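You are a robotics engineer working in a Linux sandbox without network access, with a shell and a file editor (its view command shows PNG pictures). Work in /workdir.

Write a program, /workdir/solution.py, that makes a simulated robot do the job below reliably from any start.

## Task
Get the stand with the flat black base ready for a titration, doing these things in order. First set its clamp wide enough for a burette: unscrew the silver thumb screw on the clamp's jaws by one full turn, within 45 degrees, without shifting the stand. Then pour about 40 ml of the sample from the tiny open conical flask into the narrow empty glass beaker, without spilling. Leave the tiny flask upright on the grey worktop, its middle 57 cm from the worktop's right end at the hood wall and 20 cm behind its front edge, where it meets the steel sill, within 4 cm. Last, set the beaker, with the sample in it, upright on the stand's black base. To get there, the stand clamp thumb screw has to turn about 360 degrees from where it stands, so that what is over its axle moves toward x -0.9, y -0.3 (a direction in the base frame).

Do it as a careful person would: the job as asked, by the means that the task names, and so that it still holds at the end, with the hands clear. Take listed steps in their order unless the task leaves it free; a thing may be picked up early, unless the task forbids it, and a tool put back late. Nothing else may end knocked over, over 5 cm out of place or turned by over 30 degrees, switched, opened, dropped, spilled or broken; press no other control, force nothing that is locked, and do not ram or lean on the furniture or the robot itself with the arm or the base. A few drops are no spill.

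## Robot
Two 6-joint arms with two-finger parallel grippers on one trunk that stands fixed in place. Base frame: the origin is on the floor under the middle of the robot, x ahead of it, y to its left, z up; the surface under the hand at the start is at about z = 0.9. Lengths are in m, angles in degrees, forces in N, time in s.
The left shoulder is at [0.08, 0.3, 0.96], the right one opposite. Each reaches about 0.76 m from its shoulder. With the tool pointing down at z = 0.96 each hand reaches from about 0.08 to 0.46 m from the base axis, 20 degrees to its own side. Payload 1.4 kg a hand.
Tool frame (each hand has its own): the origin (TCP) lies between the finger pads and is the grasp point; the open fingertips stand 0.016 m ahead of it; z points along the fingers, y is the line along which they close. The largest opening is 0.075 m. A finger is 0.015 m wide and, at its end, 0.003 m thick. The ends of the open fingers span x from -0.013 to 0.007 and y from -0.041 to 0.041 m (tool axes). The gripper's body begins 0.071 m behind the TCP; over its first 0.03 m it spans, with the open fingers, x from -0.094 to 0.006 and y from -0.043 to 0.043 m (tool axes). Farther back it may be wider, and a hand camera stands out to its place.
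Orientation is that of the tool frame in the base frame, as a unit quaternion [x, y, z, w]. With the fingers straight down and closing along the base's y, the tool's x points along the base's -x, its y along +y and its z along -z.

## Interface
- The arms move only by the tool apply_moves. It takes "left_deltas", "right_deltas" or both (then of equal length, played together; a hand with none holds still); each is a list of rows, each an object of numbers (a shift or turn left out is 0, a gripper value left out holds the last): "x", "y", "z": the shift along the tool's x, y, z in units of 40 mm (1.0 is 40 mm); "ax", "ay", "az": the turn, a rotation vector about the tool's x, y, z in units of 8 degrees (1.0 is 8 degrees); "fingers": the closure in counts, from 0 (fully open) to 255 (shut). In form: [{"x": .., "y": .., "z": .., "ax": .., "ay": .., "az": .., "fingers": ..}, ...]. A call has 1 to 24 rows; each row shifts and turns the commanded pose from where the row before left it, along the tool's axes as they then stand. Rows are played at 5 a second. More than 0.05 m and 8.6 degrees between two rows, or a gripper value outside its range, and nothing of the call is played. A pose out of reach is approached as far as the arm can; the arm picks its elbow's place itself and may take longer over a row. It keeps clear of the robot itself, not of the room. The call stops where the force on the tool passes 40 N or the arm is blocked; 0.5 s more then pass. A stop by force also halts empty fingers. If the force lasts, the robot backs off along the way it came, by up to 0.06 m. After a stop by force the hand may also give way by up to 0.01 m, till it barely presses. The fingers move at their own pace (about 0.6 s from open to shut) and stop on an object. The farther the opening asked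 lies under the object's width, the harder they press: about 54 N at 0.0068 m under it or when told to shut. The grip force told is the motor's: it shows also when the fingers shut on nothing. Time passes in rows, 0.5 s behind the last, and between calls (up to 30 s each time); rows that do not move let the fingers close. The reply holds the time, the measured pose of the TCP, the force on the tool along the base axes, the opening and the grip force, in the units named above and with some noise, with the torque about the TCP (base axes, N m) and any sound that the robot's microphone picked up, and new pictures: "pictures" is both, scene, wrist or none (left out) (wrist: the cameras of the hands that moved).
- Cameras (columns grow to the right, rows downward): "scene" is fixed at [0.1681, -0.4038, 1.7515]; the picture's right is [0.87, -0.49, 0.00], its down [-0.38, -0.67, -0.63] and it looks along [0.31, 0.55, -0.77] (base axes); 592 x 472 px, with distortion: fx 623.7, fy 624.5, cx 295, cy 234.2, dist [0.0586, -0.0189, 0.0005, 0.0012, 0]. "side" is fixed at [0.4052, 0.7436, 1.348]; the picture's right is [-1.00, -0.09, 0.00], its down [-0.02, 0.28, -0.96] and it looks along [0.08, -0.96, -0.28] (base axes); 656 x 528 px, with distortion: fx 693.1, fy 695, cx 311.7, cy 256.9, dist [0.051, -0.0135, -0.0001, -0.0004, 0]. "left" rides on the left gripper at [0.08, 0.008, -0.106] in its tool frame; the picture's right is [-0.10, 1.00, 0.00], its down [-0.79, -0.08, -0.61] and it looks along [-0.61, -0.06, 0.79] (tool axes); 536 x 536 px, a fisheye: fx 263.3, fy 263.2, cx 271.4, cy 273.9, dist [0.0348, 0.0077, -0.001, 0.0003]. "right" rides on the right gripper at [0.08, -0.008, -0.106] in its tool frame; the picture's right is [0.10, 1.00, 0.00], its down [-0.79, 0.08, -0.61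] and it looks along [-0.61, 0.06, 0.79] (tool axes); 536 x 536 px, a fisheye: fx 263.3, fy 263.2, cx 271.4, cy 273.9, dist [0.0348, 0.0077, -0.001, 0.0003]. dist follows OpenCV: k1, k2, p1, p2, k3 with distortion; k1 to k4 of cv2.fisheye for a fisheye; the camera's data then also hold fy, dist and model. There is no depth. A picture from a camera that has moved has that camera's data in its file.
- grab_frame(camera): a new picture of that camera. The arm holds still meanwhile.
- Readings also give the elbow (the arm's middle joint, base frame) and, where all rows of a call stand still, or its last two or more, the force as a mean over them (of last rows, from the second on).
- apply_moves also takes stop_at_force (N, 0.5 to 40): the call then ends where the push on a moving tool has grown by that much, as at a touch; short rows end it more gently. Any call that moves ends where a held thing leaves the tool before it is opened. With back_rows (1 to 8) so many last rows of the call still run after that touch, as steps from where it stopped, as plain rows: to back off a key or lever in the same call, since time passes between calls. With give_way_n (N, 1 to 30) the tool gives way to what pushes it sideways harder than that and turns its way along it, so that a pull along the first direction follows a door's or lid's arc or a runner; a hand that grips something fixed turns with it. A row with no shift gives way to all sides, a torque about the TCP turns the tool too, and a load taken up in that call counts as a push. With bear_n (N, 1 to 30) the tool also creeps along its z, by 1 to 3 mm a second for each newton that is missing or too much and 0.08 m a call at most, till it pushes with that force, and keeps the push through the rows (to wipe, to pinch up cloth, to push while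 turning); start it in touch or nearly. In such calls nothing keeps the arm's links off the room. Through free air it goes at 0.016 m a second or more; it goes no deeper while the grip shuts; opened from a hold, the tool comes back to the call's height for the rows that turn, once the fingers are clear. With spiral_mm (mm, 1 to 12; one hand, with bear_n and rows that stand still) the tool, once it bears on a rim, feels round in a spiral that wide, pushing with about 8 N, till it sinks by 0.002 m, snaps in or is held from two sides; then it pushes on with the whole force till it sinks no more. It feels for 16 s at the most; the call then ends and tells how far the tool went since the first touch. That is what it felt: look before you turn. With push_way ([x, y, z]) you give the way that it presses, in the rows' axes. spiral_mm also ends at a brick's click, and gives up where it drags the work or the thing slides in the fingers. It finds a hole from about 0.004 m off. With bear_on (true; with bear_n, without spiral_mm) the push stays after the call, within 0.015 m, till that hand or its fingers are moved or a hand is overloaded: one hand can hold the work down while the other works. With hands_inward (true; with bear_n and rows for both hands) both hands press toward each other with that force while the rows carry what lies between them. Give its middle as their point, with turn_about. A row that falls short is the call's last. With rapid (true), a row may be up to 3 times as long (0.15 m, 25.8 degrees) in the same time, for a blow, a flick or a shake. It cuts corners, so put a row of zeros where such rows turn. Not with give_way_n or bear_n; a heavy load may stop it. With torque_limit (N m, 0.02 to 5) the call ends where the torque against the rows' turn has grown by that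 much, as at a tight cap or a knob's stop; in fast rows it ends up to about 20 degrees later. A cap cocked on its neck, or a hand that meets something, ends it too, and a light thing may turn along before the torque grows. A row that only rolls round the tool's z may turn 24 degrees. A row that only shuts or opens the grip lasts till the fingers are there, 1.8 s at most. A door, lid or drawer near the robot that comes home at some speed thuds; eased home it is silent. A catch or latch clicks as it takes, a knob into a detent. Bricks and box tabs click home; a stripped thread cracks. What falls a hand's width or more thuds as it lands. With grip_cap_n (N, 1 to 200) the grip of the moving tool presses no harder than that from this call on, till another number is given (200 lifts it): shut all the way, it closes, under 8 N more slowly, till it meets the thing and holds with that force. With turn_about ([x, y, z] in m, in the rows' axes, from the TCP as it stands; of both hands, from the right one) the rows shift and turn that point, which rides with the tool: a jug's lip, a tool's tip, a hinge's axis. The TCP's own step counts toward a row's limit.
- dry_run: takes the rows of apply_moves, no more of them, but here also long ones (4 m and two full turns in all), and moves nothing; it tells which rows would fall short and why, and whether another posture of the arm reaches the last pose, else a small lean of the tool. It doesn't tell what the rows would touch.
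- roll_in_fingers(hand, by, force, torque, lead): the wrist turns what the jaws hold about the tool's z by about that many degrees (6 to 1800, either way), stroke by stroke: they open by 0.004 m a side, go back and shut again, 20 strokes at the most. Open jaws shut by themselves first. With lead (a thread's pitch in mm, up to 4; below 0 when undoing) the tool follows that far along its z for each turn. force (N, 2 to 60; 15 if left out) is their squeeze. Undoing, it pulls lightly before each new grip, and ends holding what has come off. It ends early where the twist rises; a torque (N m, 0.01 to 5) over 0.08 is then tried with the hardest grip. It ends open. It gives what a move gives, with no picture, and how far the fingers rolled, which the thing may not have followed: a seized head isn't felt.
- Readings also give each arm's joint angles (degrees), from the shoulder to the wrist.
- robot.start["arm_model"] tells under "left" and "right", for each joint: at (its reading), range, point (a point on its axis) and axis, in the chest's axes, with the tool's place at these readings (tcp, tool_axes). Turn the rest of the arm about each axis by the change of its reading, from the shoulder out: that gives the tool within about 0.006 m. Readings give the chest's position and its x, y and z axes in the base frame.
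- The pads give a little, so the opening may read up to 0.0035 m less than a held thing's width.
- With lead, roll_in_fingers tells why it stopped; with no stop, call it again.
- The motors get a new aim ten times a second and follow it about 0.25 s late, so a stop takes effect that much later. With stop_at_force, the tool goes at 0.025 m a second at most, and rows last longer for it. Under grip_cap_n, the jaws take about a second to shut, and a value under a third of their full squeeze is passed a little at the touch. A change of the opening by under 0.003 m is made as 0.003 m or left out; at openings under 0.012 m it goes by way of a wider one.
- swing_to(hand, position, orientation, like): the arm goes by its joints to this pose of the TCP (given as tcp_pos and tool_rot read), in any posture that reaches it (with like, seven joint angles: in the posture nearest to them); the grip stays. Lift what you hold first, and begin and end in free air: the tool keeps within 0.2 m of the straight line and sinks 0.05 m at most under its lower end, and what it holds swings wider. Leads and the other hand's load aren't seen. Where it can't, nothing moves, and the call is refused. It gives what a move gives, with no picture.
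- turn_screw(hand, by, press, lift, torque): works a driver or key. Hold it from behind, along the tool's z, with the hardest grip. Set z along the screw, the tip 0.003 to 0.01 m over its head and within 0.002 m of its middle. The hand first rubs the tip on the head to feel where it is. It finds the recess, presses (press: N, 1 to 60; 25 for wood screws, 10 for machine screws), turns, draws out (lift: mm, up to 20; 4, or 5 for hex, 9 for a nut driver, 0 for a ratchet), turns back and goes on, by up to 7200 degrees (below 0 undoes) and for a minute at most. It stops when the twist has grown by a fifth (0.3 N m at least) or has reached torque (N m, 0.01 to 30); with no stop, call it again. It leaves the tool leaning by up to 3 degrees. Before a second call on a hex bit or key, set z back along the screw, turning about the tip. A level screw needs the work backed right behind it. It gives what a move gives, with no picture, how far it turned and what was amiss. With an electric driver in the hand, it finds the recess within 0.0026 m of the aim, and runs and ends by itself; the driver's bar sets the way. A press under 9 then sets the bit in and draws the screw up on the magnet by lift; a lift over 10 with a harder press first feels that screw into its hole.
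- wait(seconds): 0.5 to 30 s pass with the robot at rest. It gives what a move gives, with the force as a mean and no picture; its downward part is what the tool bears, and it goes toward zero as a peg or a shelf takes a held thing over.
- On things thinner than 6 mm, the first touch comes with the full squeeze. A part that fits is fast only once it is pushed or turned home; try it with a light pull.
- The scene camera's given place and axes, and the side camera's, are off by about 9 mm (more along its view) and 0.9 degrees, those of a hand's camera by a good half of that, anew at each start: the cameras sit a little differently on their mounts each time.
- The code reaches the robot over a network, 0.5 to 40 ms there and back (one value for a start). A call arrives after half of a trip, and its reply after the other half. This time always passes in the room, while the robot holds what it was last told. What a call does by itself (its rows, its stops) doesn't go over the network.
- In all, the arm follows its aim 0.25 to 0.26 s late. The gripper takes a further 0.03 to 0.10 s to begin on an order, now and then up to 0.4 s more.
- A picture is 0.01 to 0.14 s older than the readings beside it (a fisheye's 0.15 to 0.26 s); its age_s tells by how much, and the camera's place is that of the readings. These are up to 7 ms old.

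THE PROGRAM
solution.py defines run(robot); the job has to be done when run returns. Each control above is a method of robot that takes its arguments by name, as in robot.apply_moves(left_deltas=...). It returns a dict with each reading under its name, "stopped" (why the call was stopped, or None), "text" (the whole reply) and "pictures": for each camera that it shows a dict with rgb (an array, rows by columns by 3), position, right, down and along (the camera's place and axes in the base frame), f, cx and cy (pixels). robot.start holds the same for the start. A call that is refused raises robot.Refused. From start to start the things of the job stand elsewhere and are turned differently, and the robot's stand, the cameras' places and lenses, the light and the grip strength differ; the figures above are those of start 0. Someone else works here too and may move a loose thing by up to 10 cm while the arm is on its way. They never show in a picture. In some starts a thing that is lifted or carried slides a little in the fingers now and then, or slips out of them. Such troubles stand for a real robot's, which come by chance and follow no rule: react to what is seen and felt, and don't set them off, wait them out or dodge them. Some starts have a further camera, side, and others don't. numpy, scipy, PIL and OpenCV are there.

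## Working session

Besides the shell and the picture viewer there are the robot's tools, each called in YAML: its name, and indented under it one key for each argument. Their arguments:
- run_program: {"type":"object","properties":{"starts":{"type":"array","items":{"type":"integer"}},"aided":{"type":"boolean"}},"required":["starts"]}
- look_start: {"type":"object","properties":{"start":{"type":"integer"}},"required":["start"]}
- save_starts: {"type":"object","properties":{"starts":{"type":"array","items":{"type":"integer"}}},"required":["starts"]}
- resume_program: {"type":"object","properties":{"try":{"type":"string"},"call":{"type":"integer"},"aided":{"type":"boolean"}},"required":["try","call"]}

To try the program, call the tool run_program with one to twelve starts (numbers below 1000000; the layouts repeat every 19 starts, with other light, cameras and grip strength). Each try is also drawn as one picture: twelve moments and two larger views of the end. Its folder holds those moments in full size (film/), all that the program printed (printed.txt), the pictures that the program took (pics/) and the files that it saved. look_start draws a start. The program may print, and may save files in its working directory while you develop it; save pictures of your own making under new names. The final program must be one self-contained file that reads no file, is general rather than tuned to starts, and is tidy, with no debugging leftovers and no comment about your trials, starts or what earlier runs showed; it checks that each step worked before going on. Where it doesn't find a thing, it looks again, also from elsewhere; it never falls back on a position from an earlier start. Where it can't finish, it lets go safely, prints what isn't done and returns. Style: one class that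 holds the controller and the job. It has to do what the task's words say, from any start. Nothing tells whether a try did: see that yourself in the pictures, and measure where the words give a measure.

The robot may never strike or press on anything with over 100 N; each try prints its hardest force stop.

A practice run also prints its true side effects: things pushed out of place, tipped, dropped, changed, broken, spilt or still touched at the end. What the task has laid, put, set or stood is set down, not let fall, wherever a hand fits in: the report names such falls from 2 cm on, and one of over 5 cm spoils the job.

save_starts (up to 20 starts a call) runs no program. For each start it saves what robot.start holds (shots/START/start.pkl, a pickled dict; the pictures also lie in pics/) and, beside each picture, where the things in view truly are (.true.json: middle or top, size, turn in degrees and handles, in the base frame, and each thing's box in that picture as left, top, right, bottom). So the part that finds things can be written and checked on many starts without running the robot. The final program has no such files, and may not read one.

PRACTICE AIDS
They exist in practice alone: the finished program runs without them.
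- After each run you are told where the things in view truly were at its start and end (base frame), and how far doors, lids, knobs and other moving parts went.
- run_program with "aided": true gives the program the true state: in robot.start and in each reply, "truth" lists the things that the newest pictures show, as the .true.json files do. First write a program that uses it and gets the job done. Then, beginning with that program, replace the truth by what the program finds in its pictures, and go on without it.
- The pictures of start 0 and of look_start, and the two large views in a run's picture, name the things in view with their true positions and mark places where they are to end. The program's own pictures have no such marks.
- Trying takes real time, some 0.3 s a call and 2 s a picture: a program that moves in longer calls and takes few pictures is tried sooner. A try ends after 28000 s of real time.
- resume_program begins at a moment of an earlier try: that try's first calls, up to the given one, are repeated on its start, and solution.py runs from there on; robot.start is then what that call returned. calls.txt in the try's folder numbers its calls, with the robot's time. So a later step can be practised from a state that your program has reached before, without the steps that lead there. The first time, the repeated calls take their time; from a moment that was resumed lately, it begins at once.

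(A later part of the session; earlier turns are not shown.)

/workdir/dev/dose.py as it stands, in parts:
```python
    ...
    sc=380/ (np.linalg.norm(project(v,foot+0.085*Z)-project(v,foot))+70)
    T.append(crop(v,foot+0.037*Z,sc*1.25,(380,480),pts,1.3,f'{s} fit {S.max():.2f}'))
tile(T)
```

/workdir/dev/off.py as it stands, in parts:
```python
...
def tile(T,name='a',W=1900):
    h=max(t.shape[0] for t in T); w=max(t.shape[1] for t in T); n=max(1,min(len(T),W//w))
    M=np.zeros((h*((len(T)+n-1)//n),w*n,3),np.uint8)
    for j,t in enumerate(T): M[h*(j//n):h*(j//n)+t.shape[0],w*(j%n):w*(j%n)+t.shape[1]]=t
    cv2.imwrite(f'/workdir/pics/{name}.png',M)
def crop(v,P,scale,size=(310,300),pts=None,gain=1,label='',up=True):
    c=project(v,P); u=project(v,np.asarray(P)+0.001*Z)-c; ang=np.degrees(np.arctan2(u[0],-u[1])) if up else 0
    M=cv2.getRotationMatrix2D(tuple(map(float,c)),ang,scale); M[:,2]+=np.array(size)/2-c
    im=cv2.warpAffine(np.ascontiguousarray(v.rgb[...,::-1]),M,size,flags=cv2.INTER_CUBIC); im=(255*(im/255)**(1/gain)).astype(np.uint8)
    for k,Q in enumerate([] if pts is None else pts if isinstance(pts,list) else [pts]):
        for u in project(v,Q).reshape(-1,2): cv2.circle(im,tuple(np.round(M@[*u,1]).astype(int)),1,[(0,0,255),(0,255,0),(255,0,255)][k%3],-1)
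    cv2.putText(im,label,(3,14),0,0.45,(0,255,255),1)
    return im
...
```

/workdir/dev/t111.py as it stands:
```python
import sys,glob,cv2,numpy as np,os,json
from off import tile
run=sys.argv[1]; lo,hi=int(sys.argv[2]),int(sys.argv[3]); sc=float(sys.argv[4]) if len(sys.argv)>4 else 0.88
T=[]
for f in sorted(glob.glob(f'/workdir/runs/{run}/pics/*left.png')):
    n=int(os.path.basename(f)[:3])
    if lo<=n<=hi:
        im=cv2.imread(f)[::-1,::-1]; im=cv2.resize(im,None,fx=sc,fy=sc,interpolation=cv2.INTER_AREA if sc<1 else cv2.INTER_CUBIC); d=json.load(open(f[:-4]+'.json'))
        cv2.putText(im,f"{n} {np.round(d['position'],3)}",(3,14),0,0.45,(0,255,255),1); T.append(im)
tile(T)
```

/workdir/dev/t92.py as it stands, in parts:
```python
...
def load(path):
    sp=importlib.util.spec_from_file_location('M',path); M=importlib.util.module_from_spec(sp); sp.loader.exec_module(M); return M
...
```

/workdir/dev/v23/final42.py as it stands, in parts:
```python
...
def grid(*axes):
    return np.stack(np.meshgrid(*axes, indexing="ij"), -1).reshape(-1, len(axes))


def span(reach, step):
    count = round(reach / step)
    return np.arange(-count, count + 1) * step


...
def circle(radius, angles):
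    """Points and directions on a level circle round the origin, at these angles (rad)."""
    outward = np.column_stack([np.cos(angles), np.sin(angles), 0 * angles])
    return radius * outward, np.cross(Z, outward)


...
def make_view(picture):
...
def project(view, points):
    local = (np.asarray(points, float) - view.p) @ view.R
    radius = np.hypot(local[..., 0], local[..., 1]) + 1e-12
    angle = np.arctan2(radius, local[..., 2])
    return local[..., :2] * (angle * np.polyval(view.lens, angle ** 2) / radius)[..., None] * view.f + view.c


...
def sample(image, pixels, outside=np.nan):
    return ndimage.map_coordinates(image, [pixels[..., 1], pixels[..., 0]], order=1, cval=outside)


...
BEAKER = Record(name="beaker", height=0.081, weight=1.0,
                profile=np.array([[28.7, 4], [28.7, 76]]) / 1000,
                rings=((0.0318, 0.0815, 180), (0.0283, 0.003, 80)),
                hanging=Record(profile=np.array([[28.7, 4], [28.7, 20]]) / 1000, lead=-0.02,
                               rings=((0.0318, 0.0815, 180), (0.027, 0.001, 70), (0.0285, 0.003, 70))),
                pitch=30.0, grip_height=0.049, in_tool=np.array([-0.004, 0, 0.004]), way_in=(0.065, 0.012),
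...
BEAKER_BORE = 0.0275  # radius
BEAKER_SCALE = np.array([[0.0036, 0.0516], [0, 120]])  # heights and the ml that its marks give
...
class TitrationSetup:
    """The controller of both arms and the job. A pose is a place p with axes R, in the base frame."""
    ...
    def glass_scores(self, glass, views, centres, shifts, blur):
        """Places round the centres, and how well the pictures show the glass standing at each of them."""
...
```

View /workdir/pics/a.png

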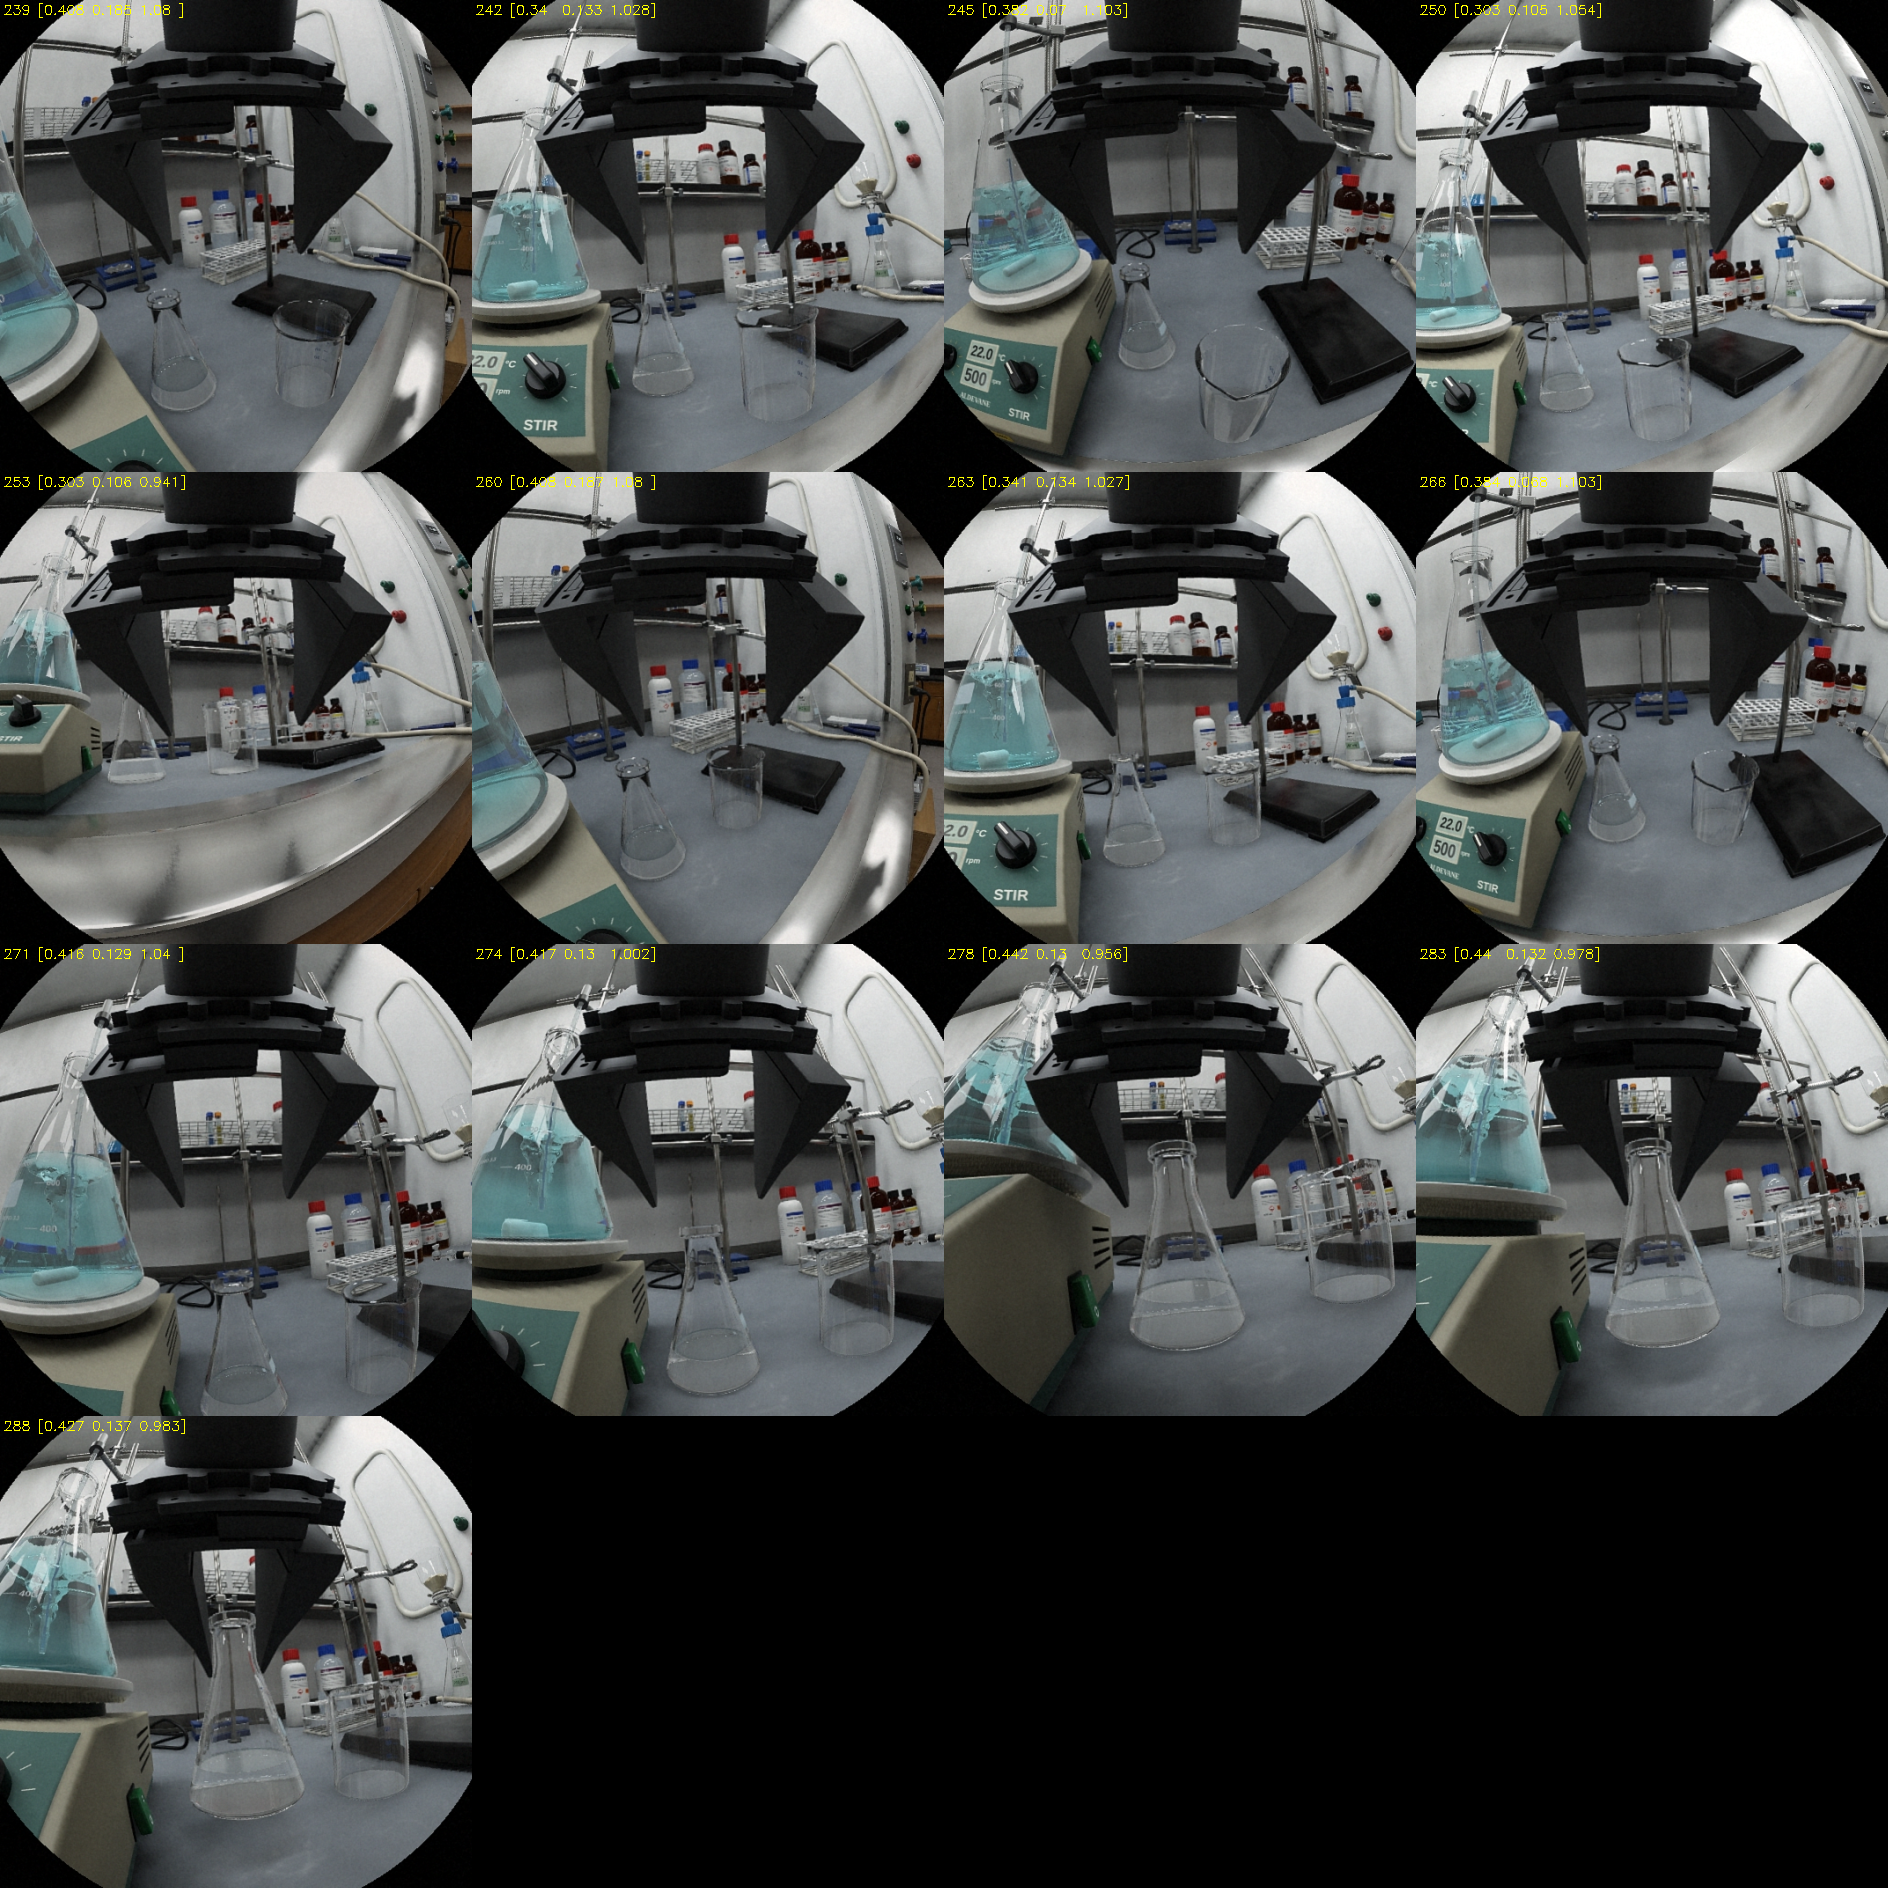

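```bash
cd /workdir/dev; ls ../runs/042_start309/pics | grep left.png | tr '\n' ' '; python3 t111.py 042_start309 230 345 0.7
```

```text
000_left.png 006_left.png 010_left.png 013_left.png 017_left.png 020_left.png 024_left.png 028_left.png 031_left.png 266_left.png 269_left.png 272_left.png 277_left.png 280_left.png 284_left.png 289_left.png 292_left.png 309_left.png 313_left.png 316_left.png 320_left.png 323_left.png 328_left.png 333_left.png 336_left.png 338_left.png 341_left.png 344_left.png 349_left.png 353_left.png 357_left.png 361_left.png 365_left.png 370_left.png 374_left.png 378_left.png 382_left.png 386_left.png 391_left.png 395_left.png 399_left.png 403_left.png 408_left.png 412_left.png 416_left.png 420_left.png 424_left.png 429_left.png 432_left.png 435_left.png 451_left.png 454_left.png 457_left.png 461_left.png 464_left.png 468_left.png 474_left.png 484_left.png 487_left.png 490_left.png 494_left.png 498_left.png 502_left.png 507_left.png 511_left.png 514_left.png 529_left.png 532_left.png 535_left.png 
```

View /workdir/pics/a.png

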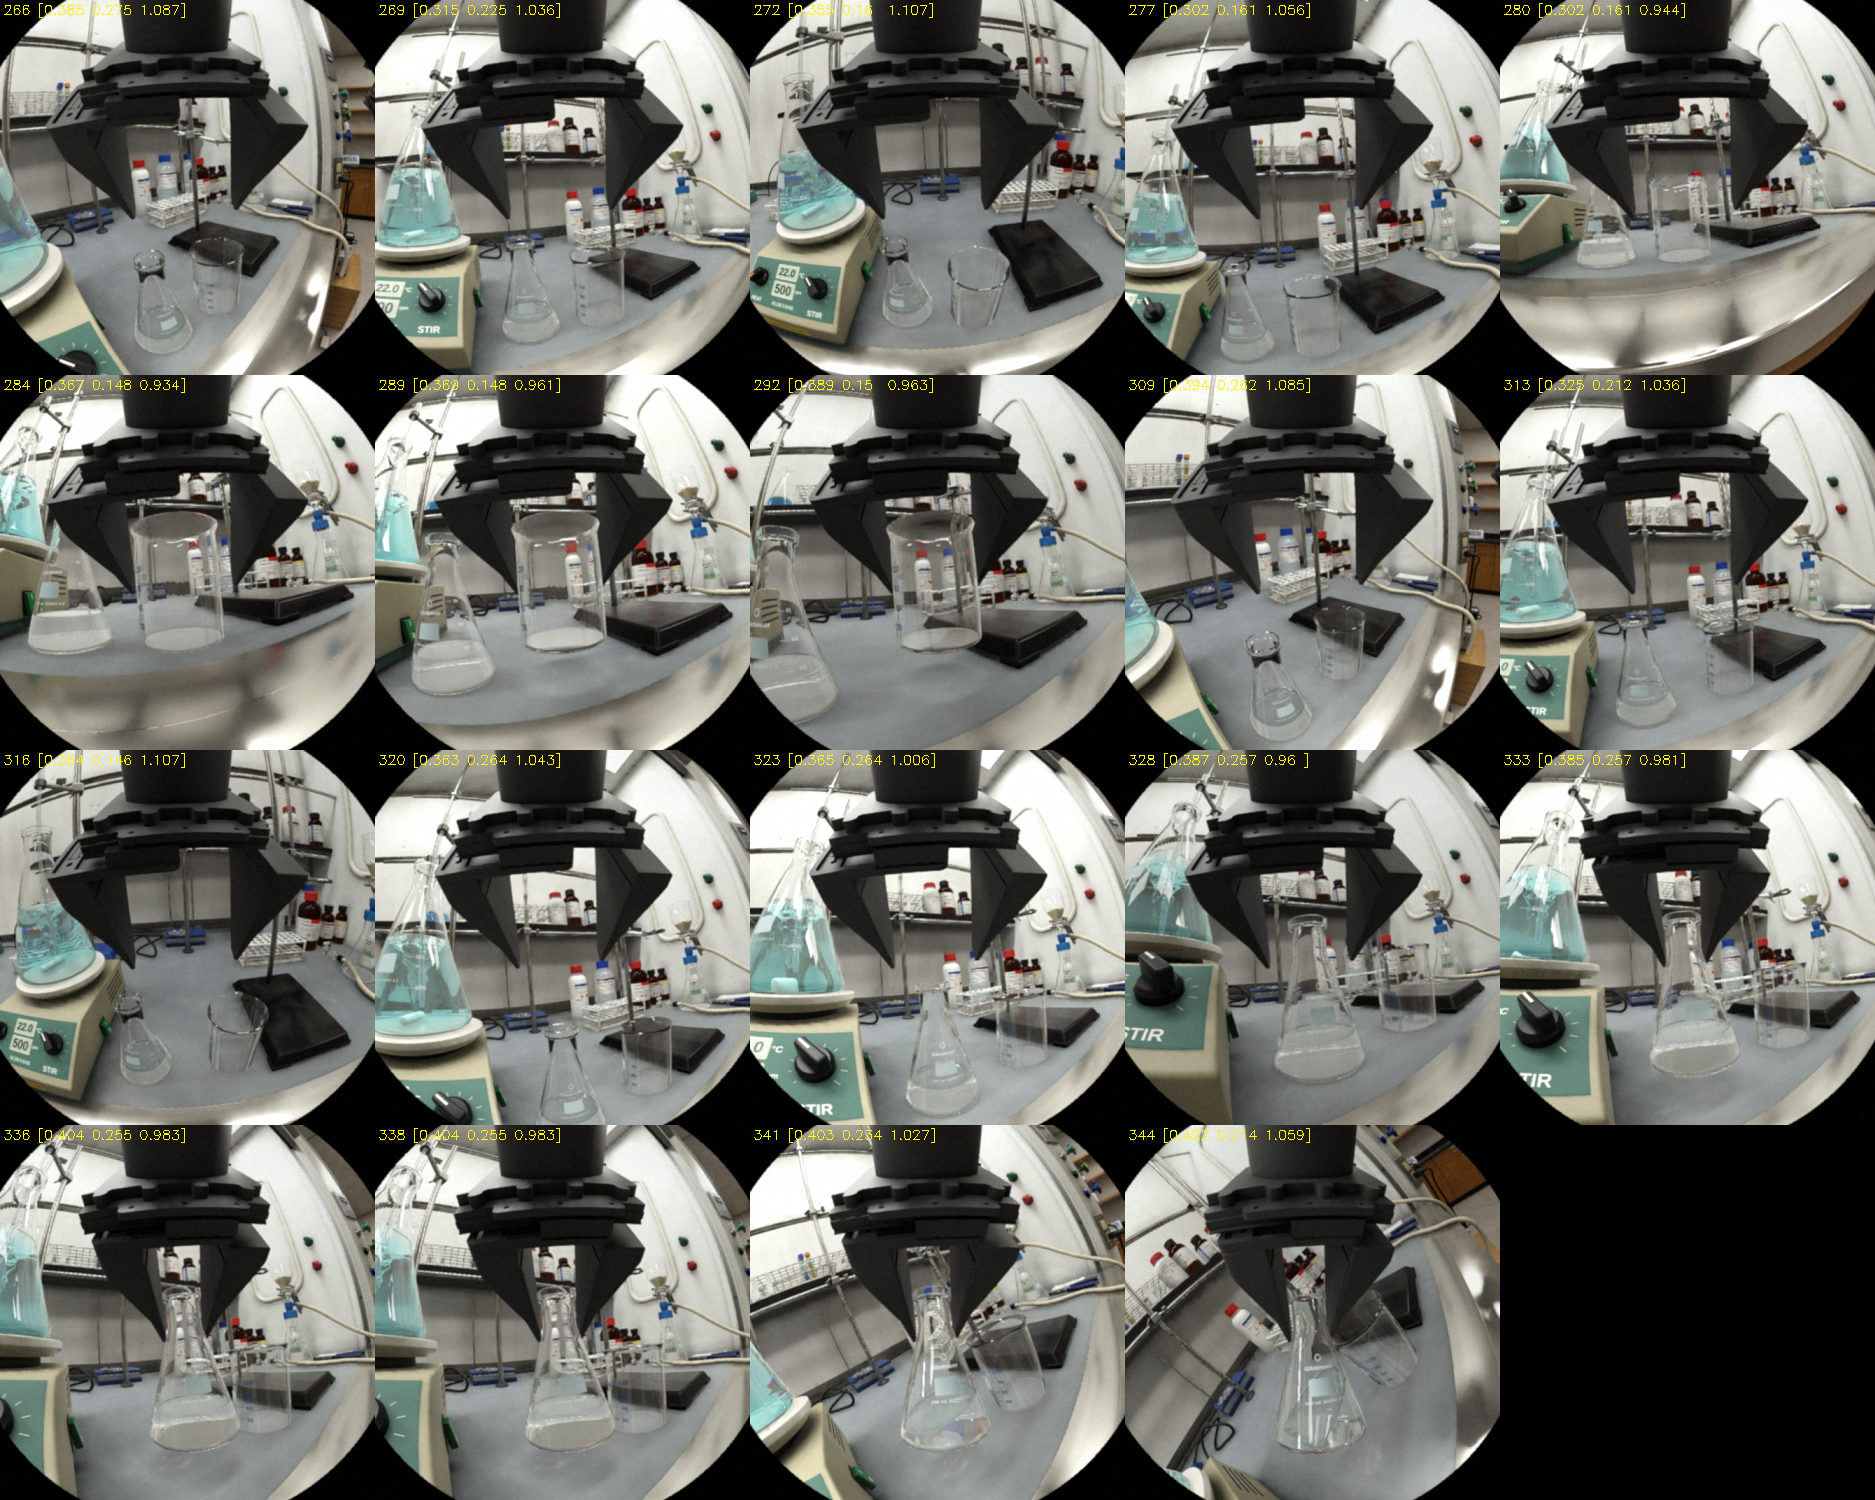

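```bash
cd /workdir/dev; python3 t111.py 042_start309 403 535 0.7
```

```text
(no output)
```

View /workdir/pics/a.png

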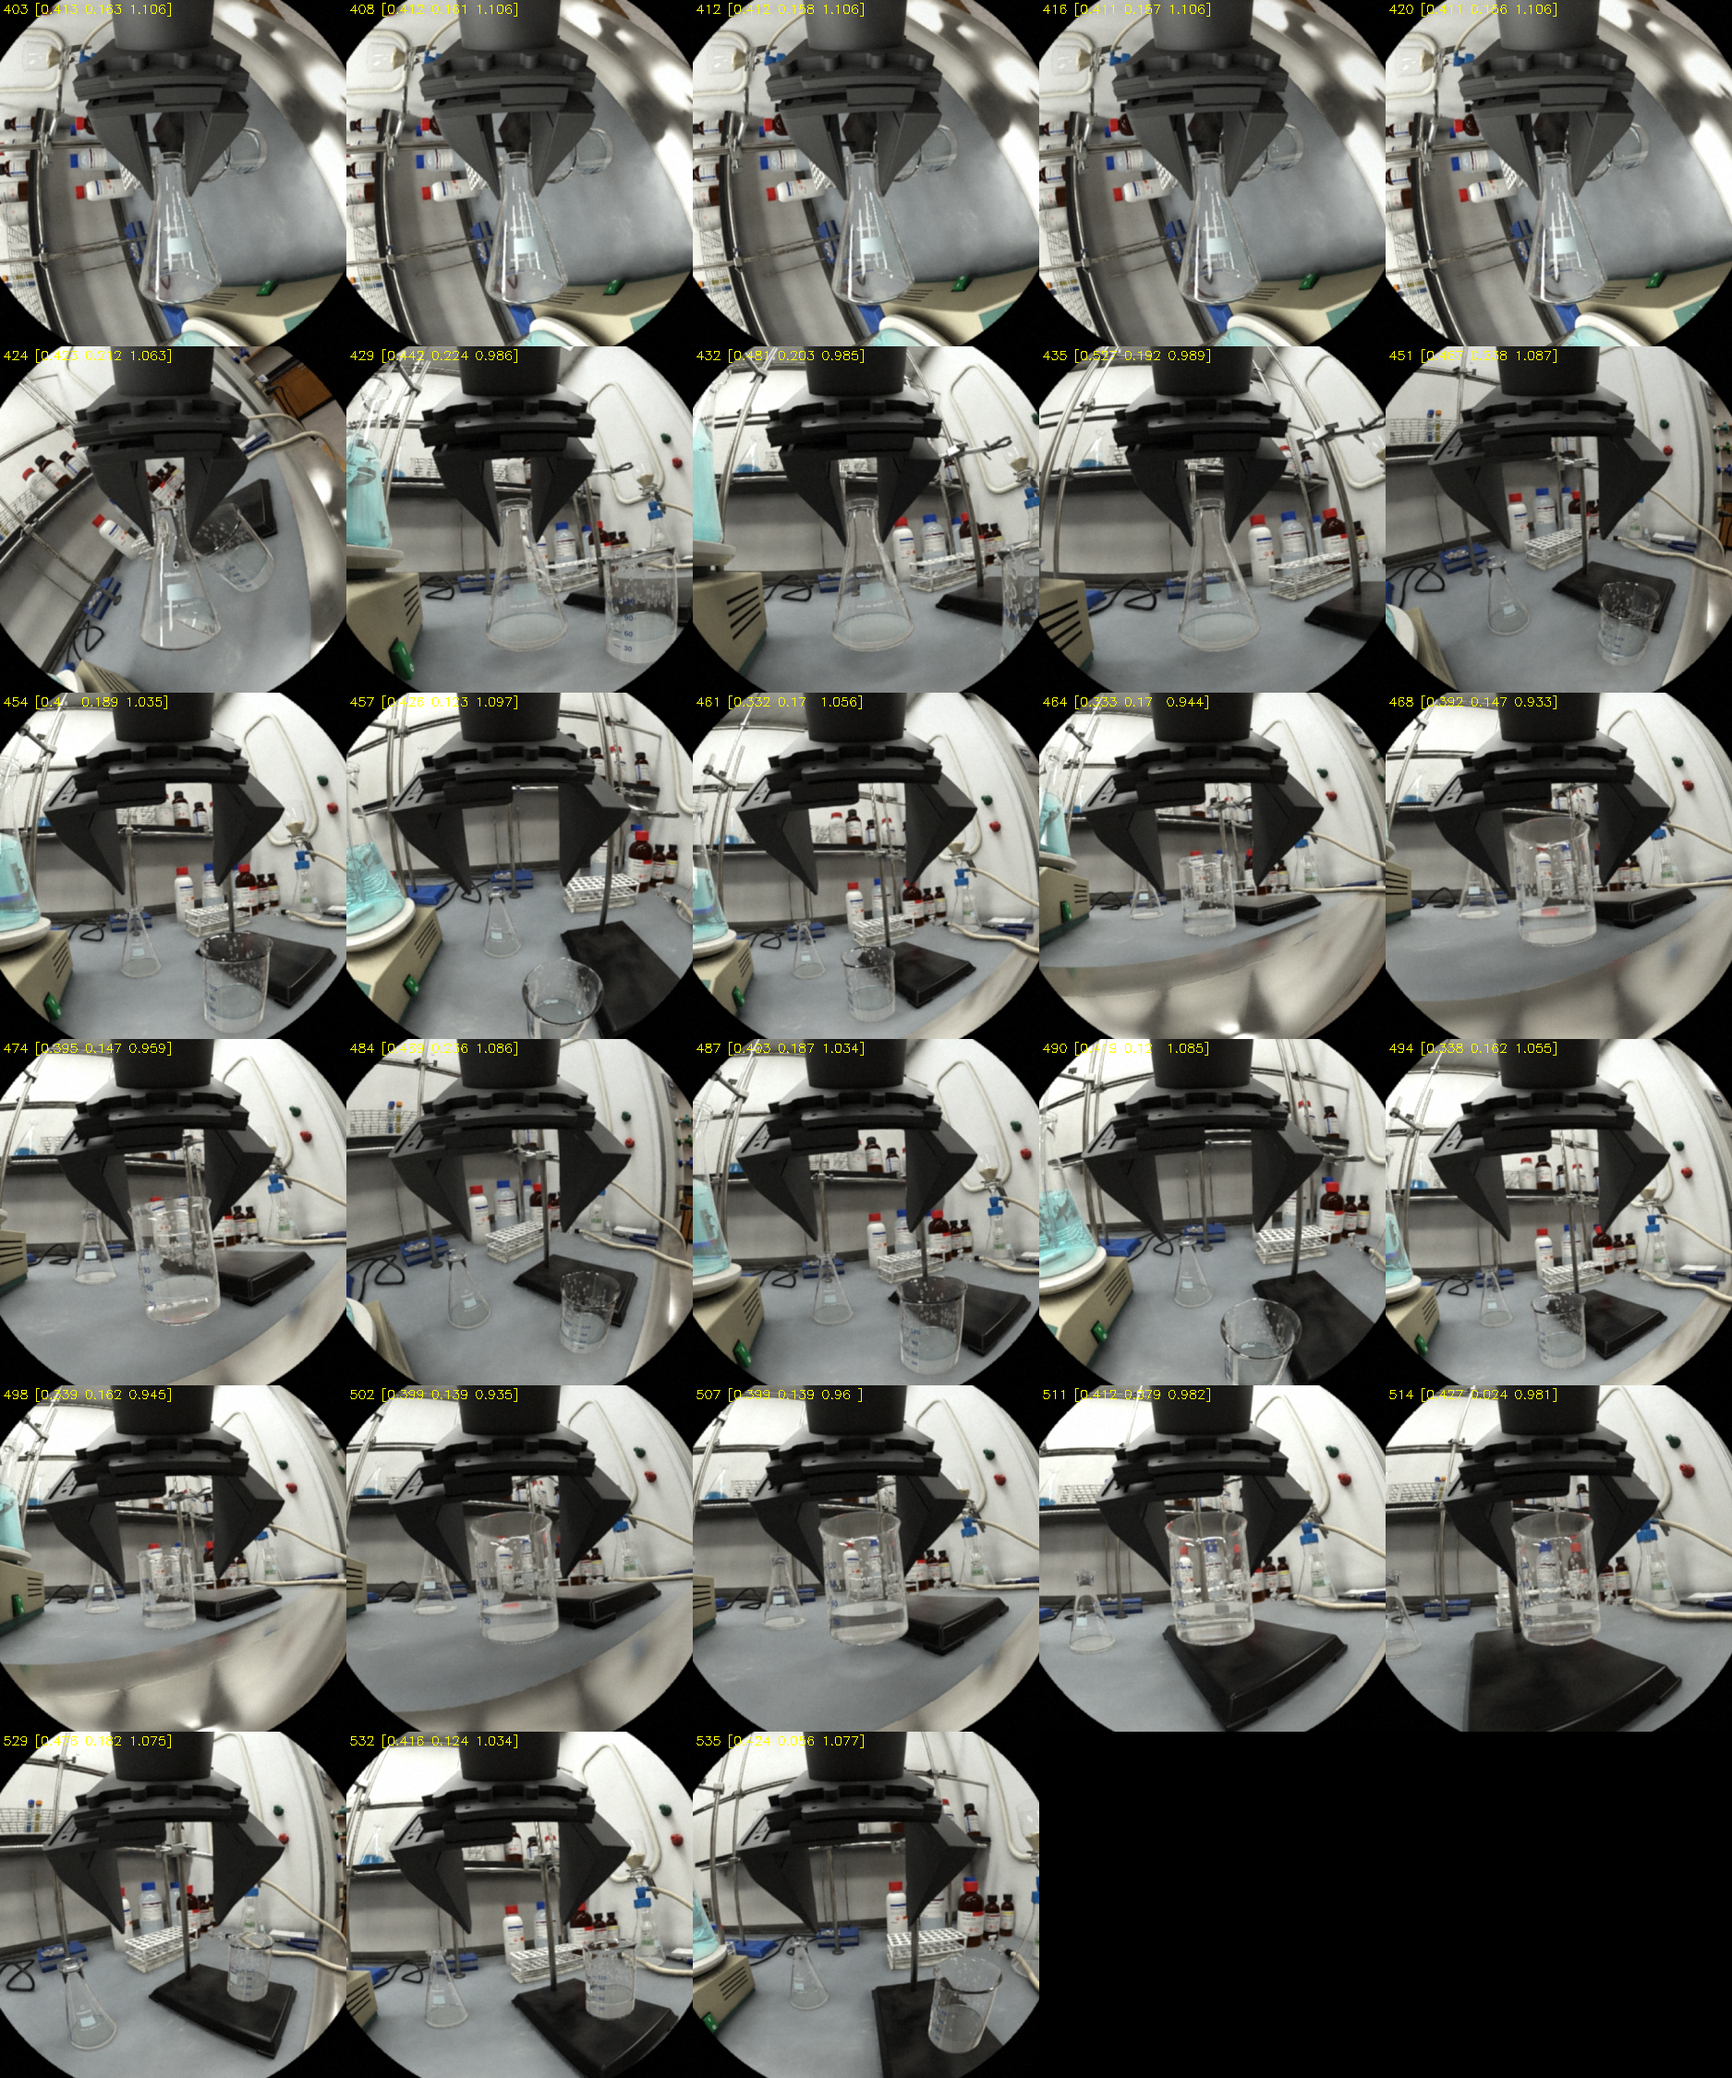

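```bash
cd /workdir/dev; cat > dose2.py <<'E'
import sys,re
from off import *
# usage: dose2.py run start:x:y ...   crops of the beaker in the second to last picture and while gripped
j=TitrationSetup.__new__(TitrationSetup); T=[]
for a in sys.argv[2:]:
  s,x,y=a.split(':')
  for k in (2,3):
    f=sorted(glob.glob(f'/workdir/runs/{sys.argv[1]}_start{s}/pics/*left.png'))[-k]
    d=json.load(open(f[:-4]+'.json')); d['rgb']=cv2.imread(f)[...,::-1]; v=make_view(d); foot=np.array([float(x),float(y),0.919])
    c=foot+grid(span(0.03,0.01),span(0.03,0.01),span(0.03,0.01))
    P,S=j.glass_scores(BEAKER,[v],c,grid(*[span(0.004,0.002)]*3),1.0); foot=P[S.argmax()]
    P,S=j.glass_scores(BEAKER,[v],foot+grid(*[span(0.004,0.004)]*3),grid(*[span(0.002,0.0005)]*3),0.6); foot=P[S.argmax()]
    an=np.arctan2(*(v.p-foot)[1::-1]); pts=[foot+circle(BEAKER_BORE,an+np.radians([-80,-40,0,40,80]))[0]+np.interp(ml,*BEAKER_SCALE[::-1])*Z for ml in (30,40,50)]
    sc=380/ (np.linalg.norm(project(v,foot+0.085*Z)-project(v,foot))+70)
    T.append(crop(v,foot+0.03*Z,sc*1.7,(470,520),pts,1.2,f'{s} fit {S.max():.2f}'))
tile(T)
E
python3 dose2.py 042 319:0.504:-0.081 310:0.554:-0.133 309:0.549:-0.032 338:0.505:-0.08
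```

```text
(no output)
```

View /workdir/pics/a.png

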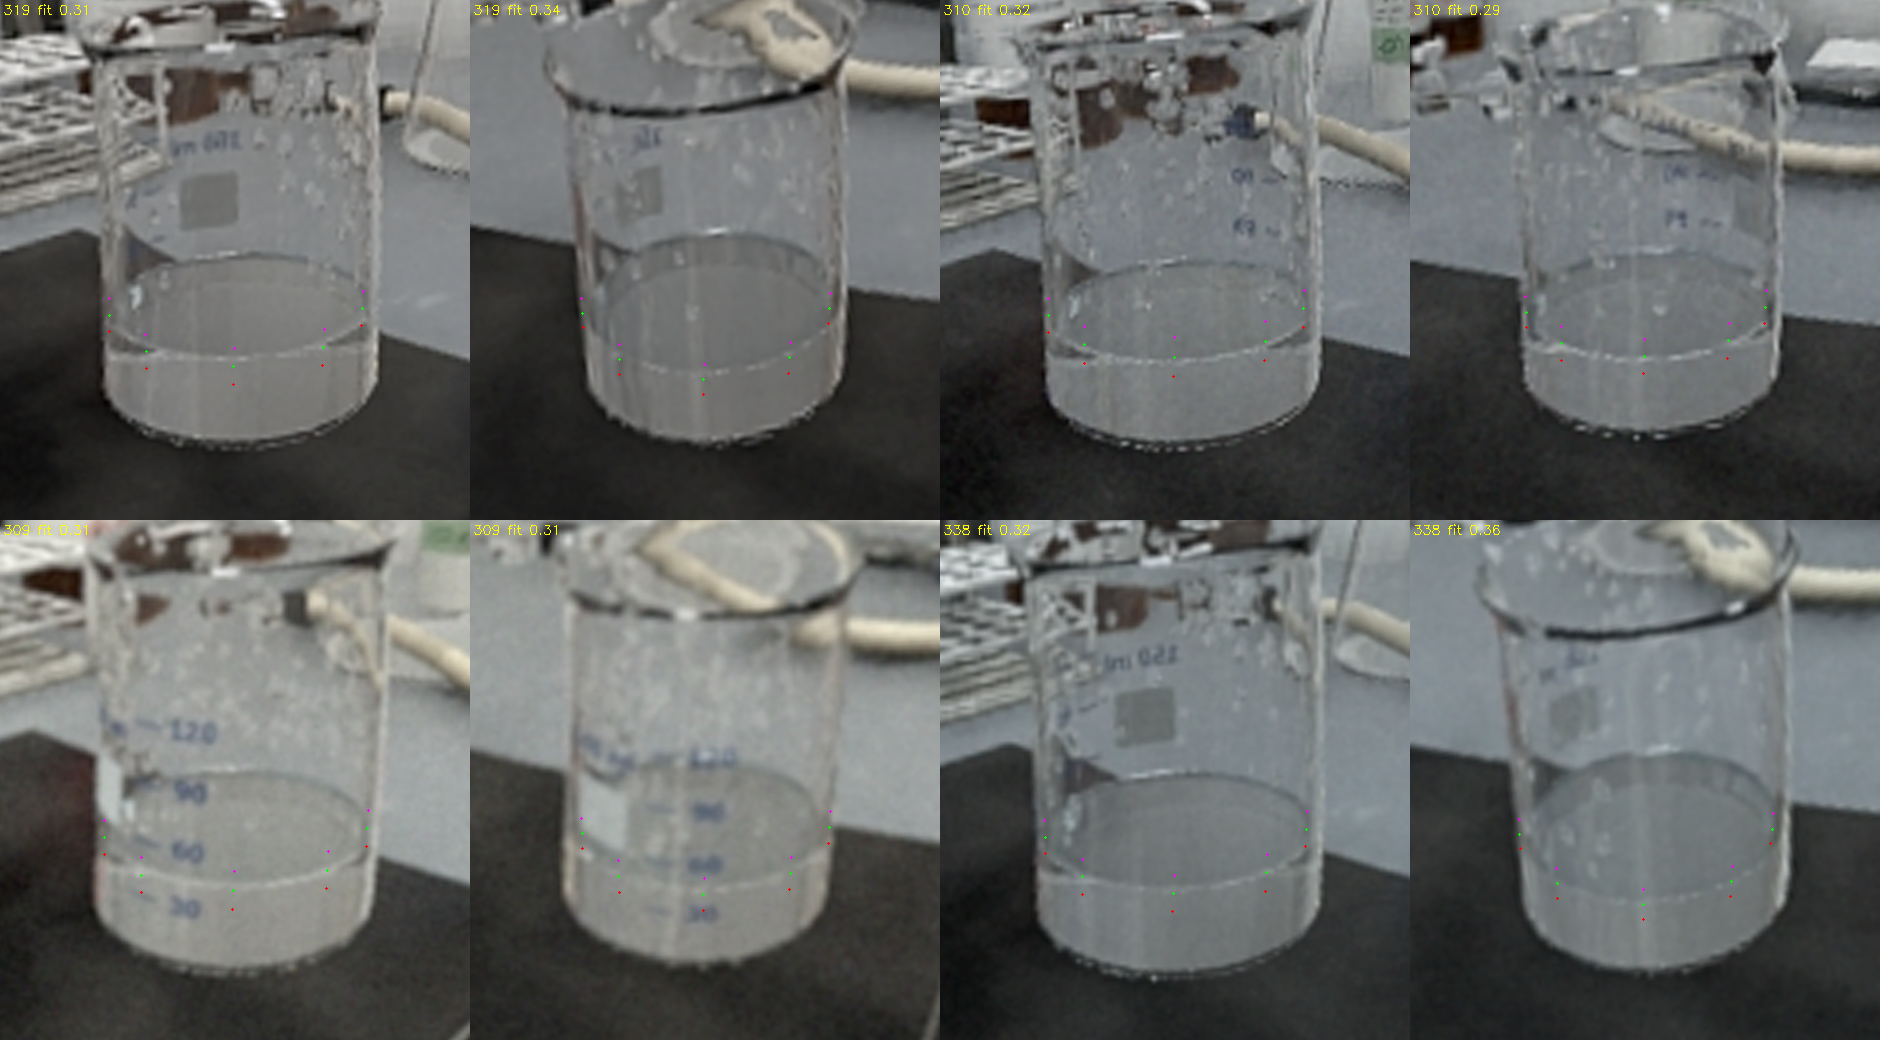

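```bash
cd /workdir/dev; grep -H "shows about" ../runs/04[12]_*/printed.txt | sed 's/.*start//; s/.printed.txt:Done; the beaker shows about//' | tr '\n' ';'; echo
cat > dose3.py <<'E'
# the level at the end, from the bright line of the meniscus in the last three pictures
import sys,re
from off import *
SH={0:(0,0),3:(0,0),7:(0,0),15:(0,0),17:(0,0),18:(0,0),13:(0,-.05),4:(0,-.1),8:(0,-.1),12:(0,-.1),14:(0,-.1),1:(.05,-.05),6:(.05,-.05),10:(.05,-.05),11:(.05,0),16:(.05,0),2:(.05,.05),5:(.05,.05),9:(.05,.05)}
j=TitrationSetup.__new__(TitrationSetup); T=[]; A=[]
for r in sorted(sum([glob.glob(f'/workdir/runs/{a}_start*') for a in sys.argv[1:]],[])):
  s=int(r.split('start')[-1]); dx,dy=SH[s%19]; out=[]
  for k in (1,2,3):
    f=sorted(glob.glob(r+'/pics/*left.png'))[-k]
    d=json.load(open(f[:-4]+'.json')); d['rgb']=cv2.imread(f)[...,::-1]; v=make_view(d); foot=np.array([0.503+dx,-0.082+dy,0.919])
    c=foot+grid(span(0.03,0.01),span(0.03,0.01),span(0.03,0.01))
    P,S=j.glass_scores(BEAKER,[v],c,grid(*[span(0.004,0.002)]*3),1.0); foot=P[S.argmax()]
    P,S=j.glass_scores(BEAKER,[v],foot+grid(*[span(0.004,0.004)]*3),grid(*[span(0.002,0.0005)]*3),0.6); foot=P[S.argmax()]
    an=np.arctan2(*(v.p-foot)[1::-1]); hs=np.arange(0.008,0.032,0.0001); ring=circle(BEAKER_BORE,an+np.radians(span(35,1.5)))[0]
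    g=np.nanmean(sample(v.grey,project(v,foot+ring+hs[:,None,None]*Z)),1); ridge=-ndimage.gaussian_filter1d(g,7,order=2); ridge[:20]=ridge[-20:]=0
    out.append(np.interp(hs[ridge.argmax()],*BEAKER_SCALE))
    if k==2:
      pts=[foot+circle(BEAKER_BORE,an+np.radians([-80,-40,0,40,80]))[0]+np.interp(ml,*BEAKER_SCALE[::-1])*Z for ml in (30,40,50)]
      T.append(crop(v,foot+0.026*Z,380/(np.linalg.norm(project(v,foot+0.085*Z)-project(v,foot))+70)*1.45,(310,300),pts,1.2,f'{s} {out[-1]:.0f}'))
  m=re.search(r'about (\d+)',open(r+'/printed.txt').read()); print(s,'told',m and m[1],'end',np.round(out),'median %.1f'%np.median(out)); A.append(np.median(out))
print('mean %.1f sd %.1f min %.1f max %.1f'%(np.mean(A),np.std(A),min(A),max(A))); tile(T)
E
python3 dose3.py 041 042
```

```text
277 41 ml.;280 38 ml.;281 40 ml.;283 39 ml.;284 36 ml.;287 46 ml.;289 43 ml.;291 40 ml.;292 43 ml.;293 40 ml.;298 44 ml.;300 35 ml.;309 47 ml.;310 40 ml.;319 44 ml.;338 40 ml.;
277 told 41 end [63. 43. 45.] median 44.7
280 told 38 end [48. 42. 45.] median 45.0
281 told 40 end [42. 43. 41.] median 42.5
283 told 39 end [63. 43. 39.] median 43.2
284 told 36 end [60. 41. 42.] median 42.2
287 told 46 end [46. 50. 50.] median 49.7
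289 told 43 end [49. 44. 45.] median 45.0
291 told 40 end [42. 40. 39.] median 40.2
292 told 43 end [40. 41. 40.] median 40.5
293 told 40 end [46. 40. 43.] median 43.5
298 told 44 end [41. 40. 43.] median 41.5
300 told 35 end [41. 40. 41.] median 40.7
309 told 47 end [40. 42. 42.] median 42.0
310 told 40 end [39. 38. 38.] median 38.2
319 told 44 end [45. 44. 44.] median 44.2
338 told 40 end [43. 41. 41.] median 41.5
mean 42.8 sd 2.6 min 38.2 max 49.7
```

View /workdir/pics/a.png

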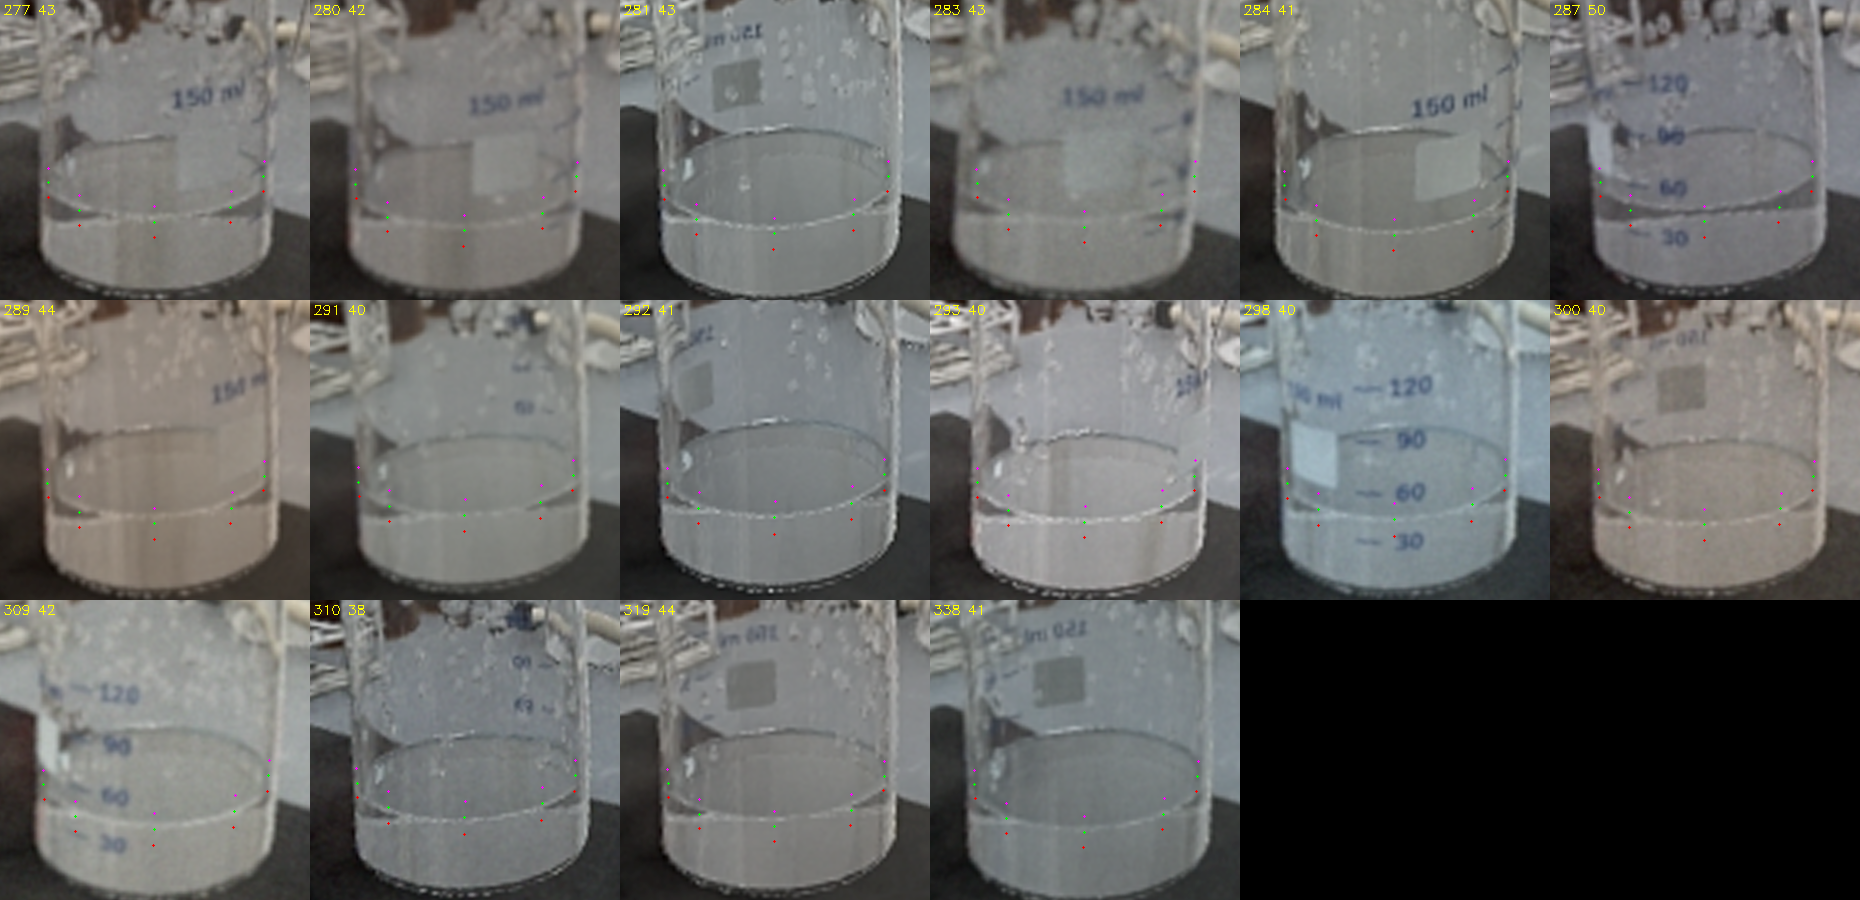

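```bash
cd /workdir/dev; cat t91.py; ls gc | tr '\n' ' ' | cut -c1-600
```

```text
# cache the calibrated state of unaided runs
from off import *
import t90
S=pickle.load(open('/workdir/shots/262/start.pkl','rb')); os.makedirs('gc',exist_ok=True)
runs=sorted(d for d in glob.glob('/workdir/runs/0*_start[23][0-9][0-9]') if os.path.basename(d)[:3] in ('023','024','027','033','034','038','039','041'))[::-1]
for d in runs[int(sys.argv[1])::2]:
    n=os.path.basename(d)
    if os.path.exists(f'gc/{n}.pkl'): continue
    try:
        o=Off(n,S); j=o.j
        V=[o.look() for _ in range(16)]; j.calibrate(V); j.base=j.find_base(V)
        V0=[placed(v,v.p.copy(),v.R.copy()) for v in V]
        while 'right' in o.files[o.n]: o.n+=1
        G=[o.look() for _ in range(3)]; j.calibrate(G)
        mid=j.on_ground(j.base[:3]+0.17*Y); feet={g.name:j.find_glass(g,G,mid,0.21)[0] for g in (FLASK,BEAKER)}
        for v in V0: v.looks=v.rays=None
        pickle.dump(dict(V=V0,base=j.base,feet=feet,arms=j.arms,q=G[-1].q),open(f'gc/{n}.pkl','wb')); print(n,j.base,feet,flush=True)
    except Exception as e: print(n,'ERR',repr(e),flush=True)
023_start200.pkl 023_start201.pkl 023_start202.pkl 023_start203.pkl 023_start204.pkl 023_start205.pkl 024_start206.pkl 024_start208.pkl 024_start209.pkl 024_start210.pkl 024_start211.pkl 024_start212.pkl 024_start213.pkl 024_start214.pkl 024_start215.pkl 027_start217.pkl 027_start218.pkl 027_start219.pkl 027_start220.pkl 027_start221.pkl 027_start222.pkl 027_start223.pkl 027_start224.pkl 027_start226.pkl 027_start227.pkl 027_start228.pkl 033_start235.pkl 033_start236.pkl 033_start237.pkl 033_start238.pkl 033_start239.pkl 033_start240.pkl 034_start241.pkl 034_start242.pkl 034_start243.pkl 034_s
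```

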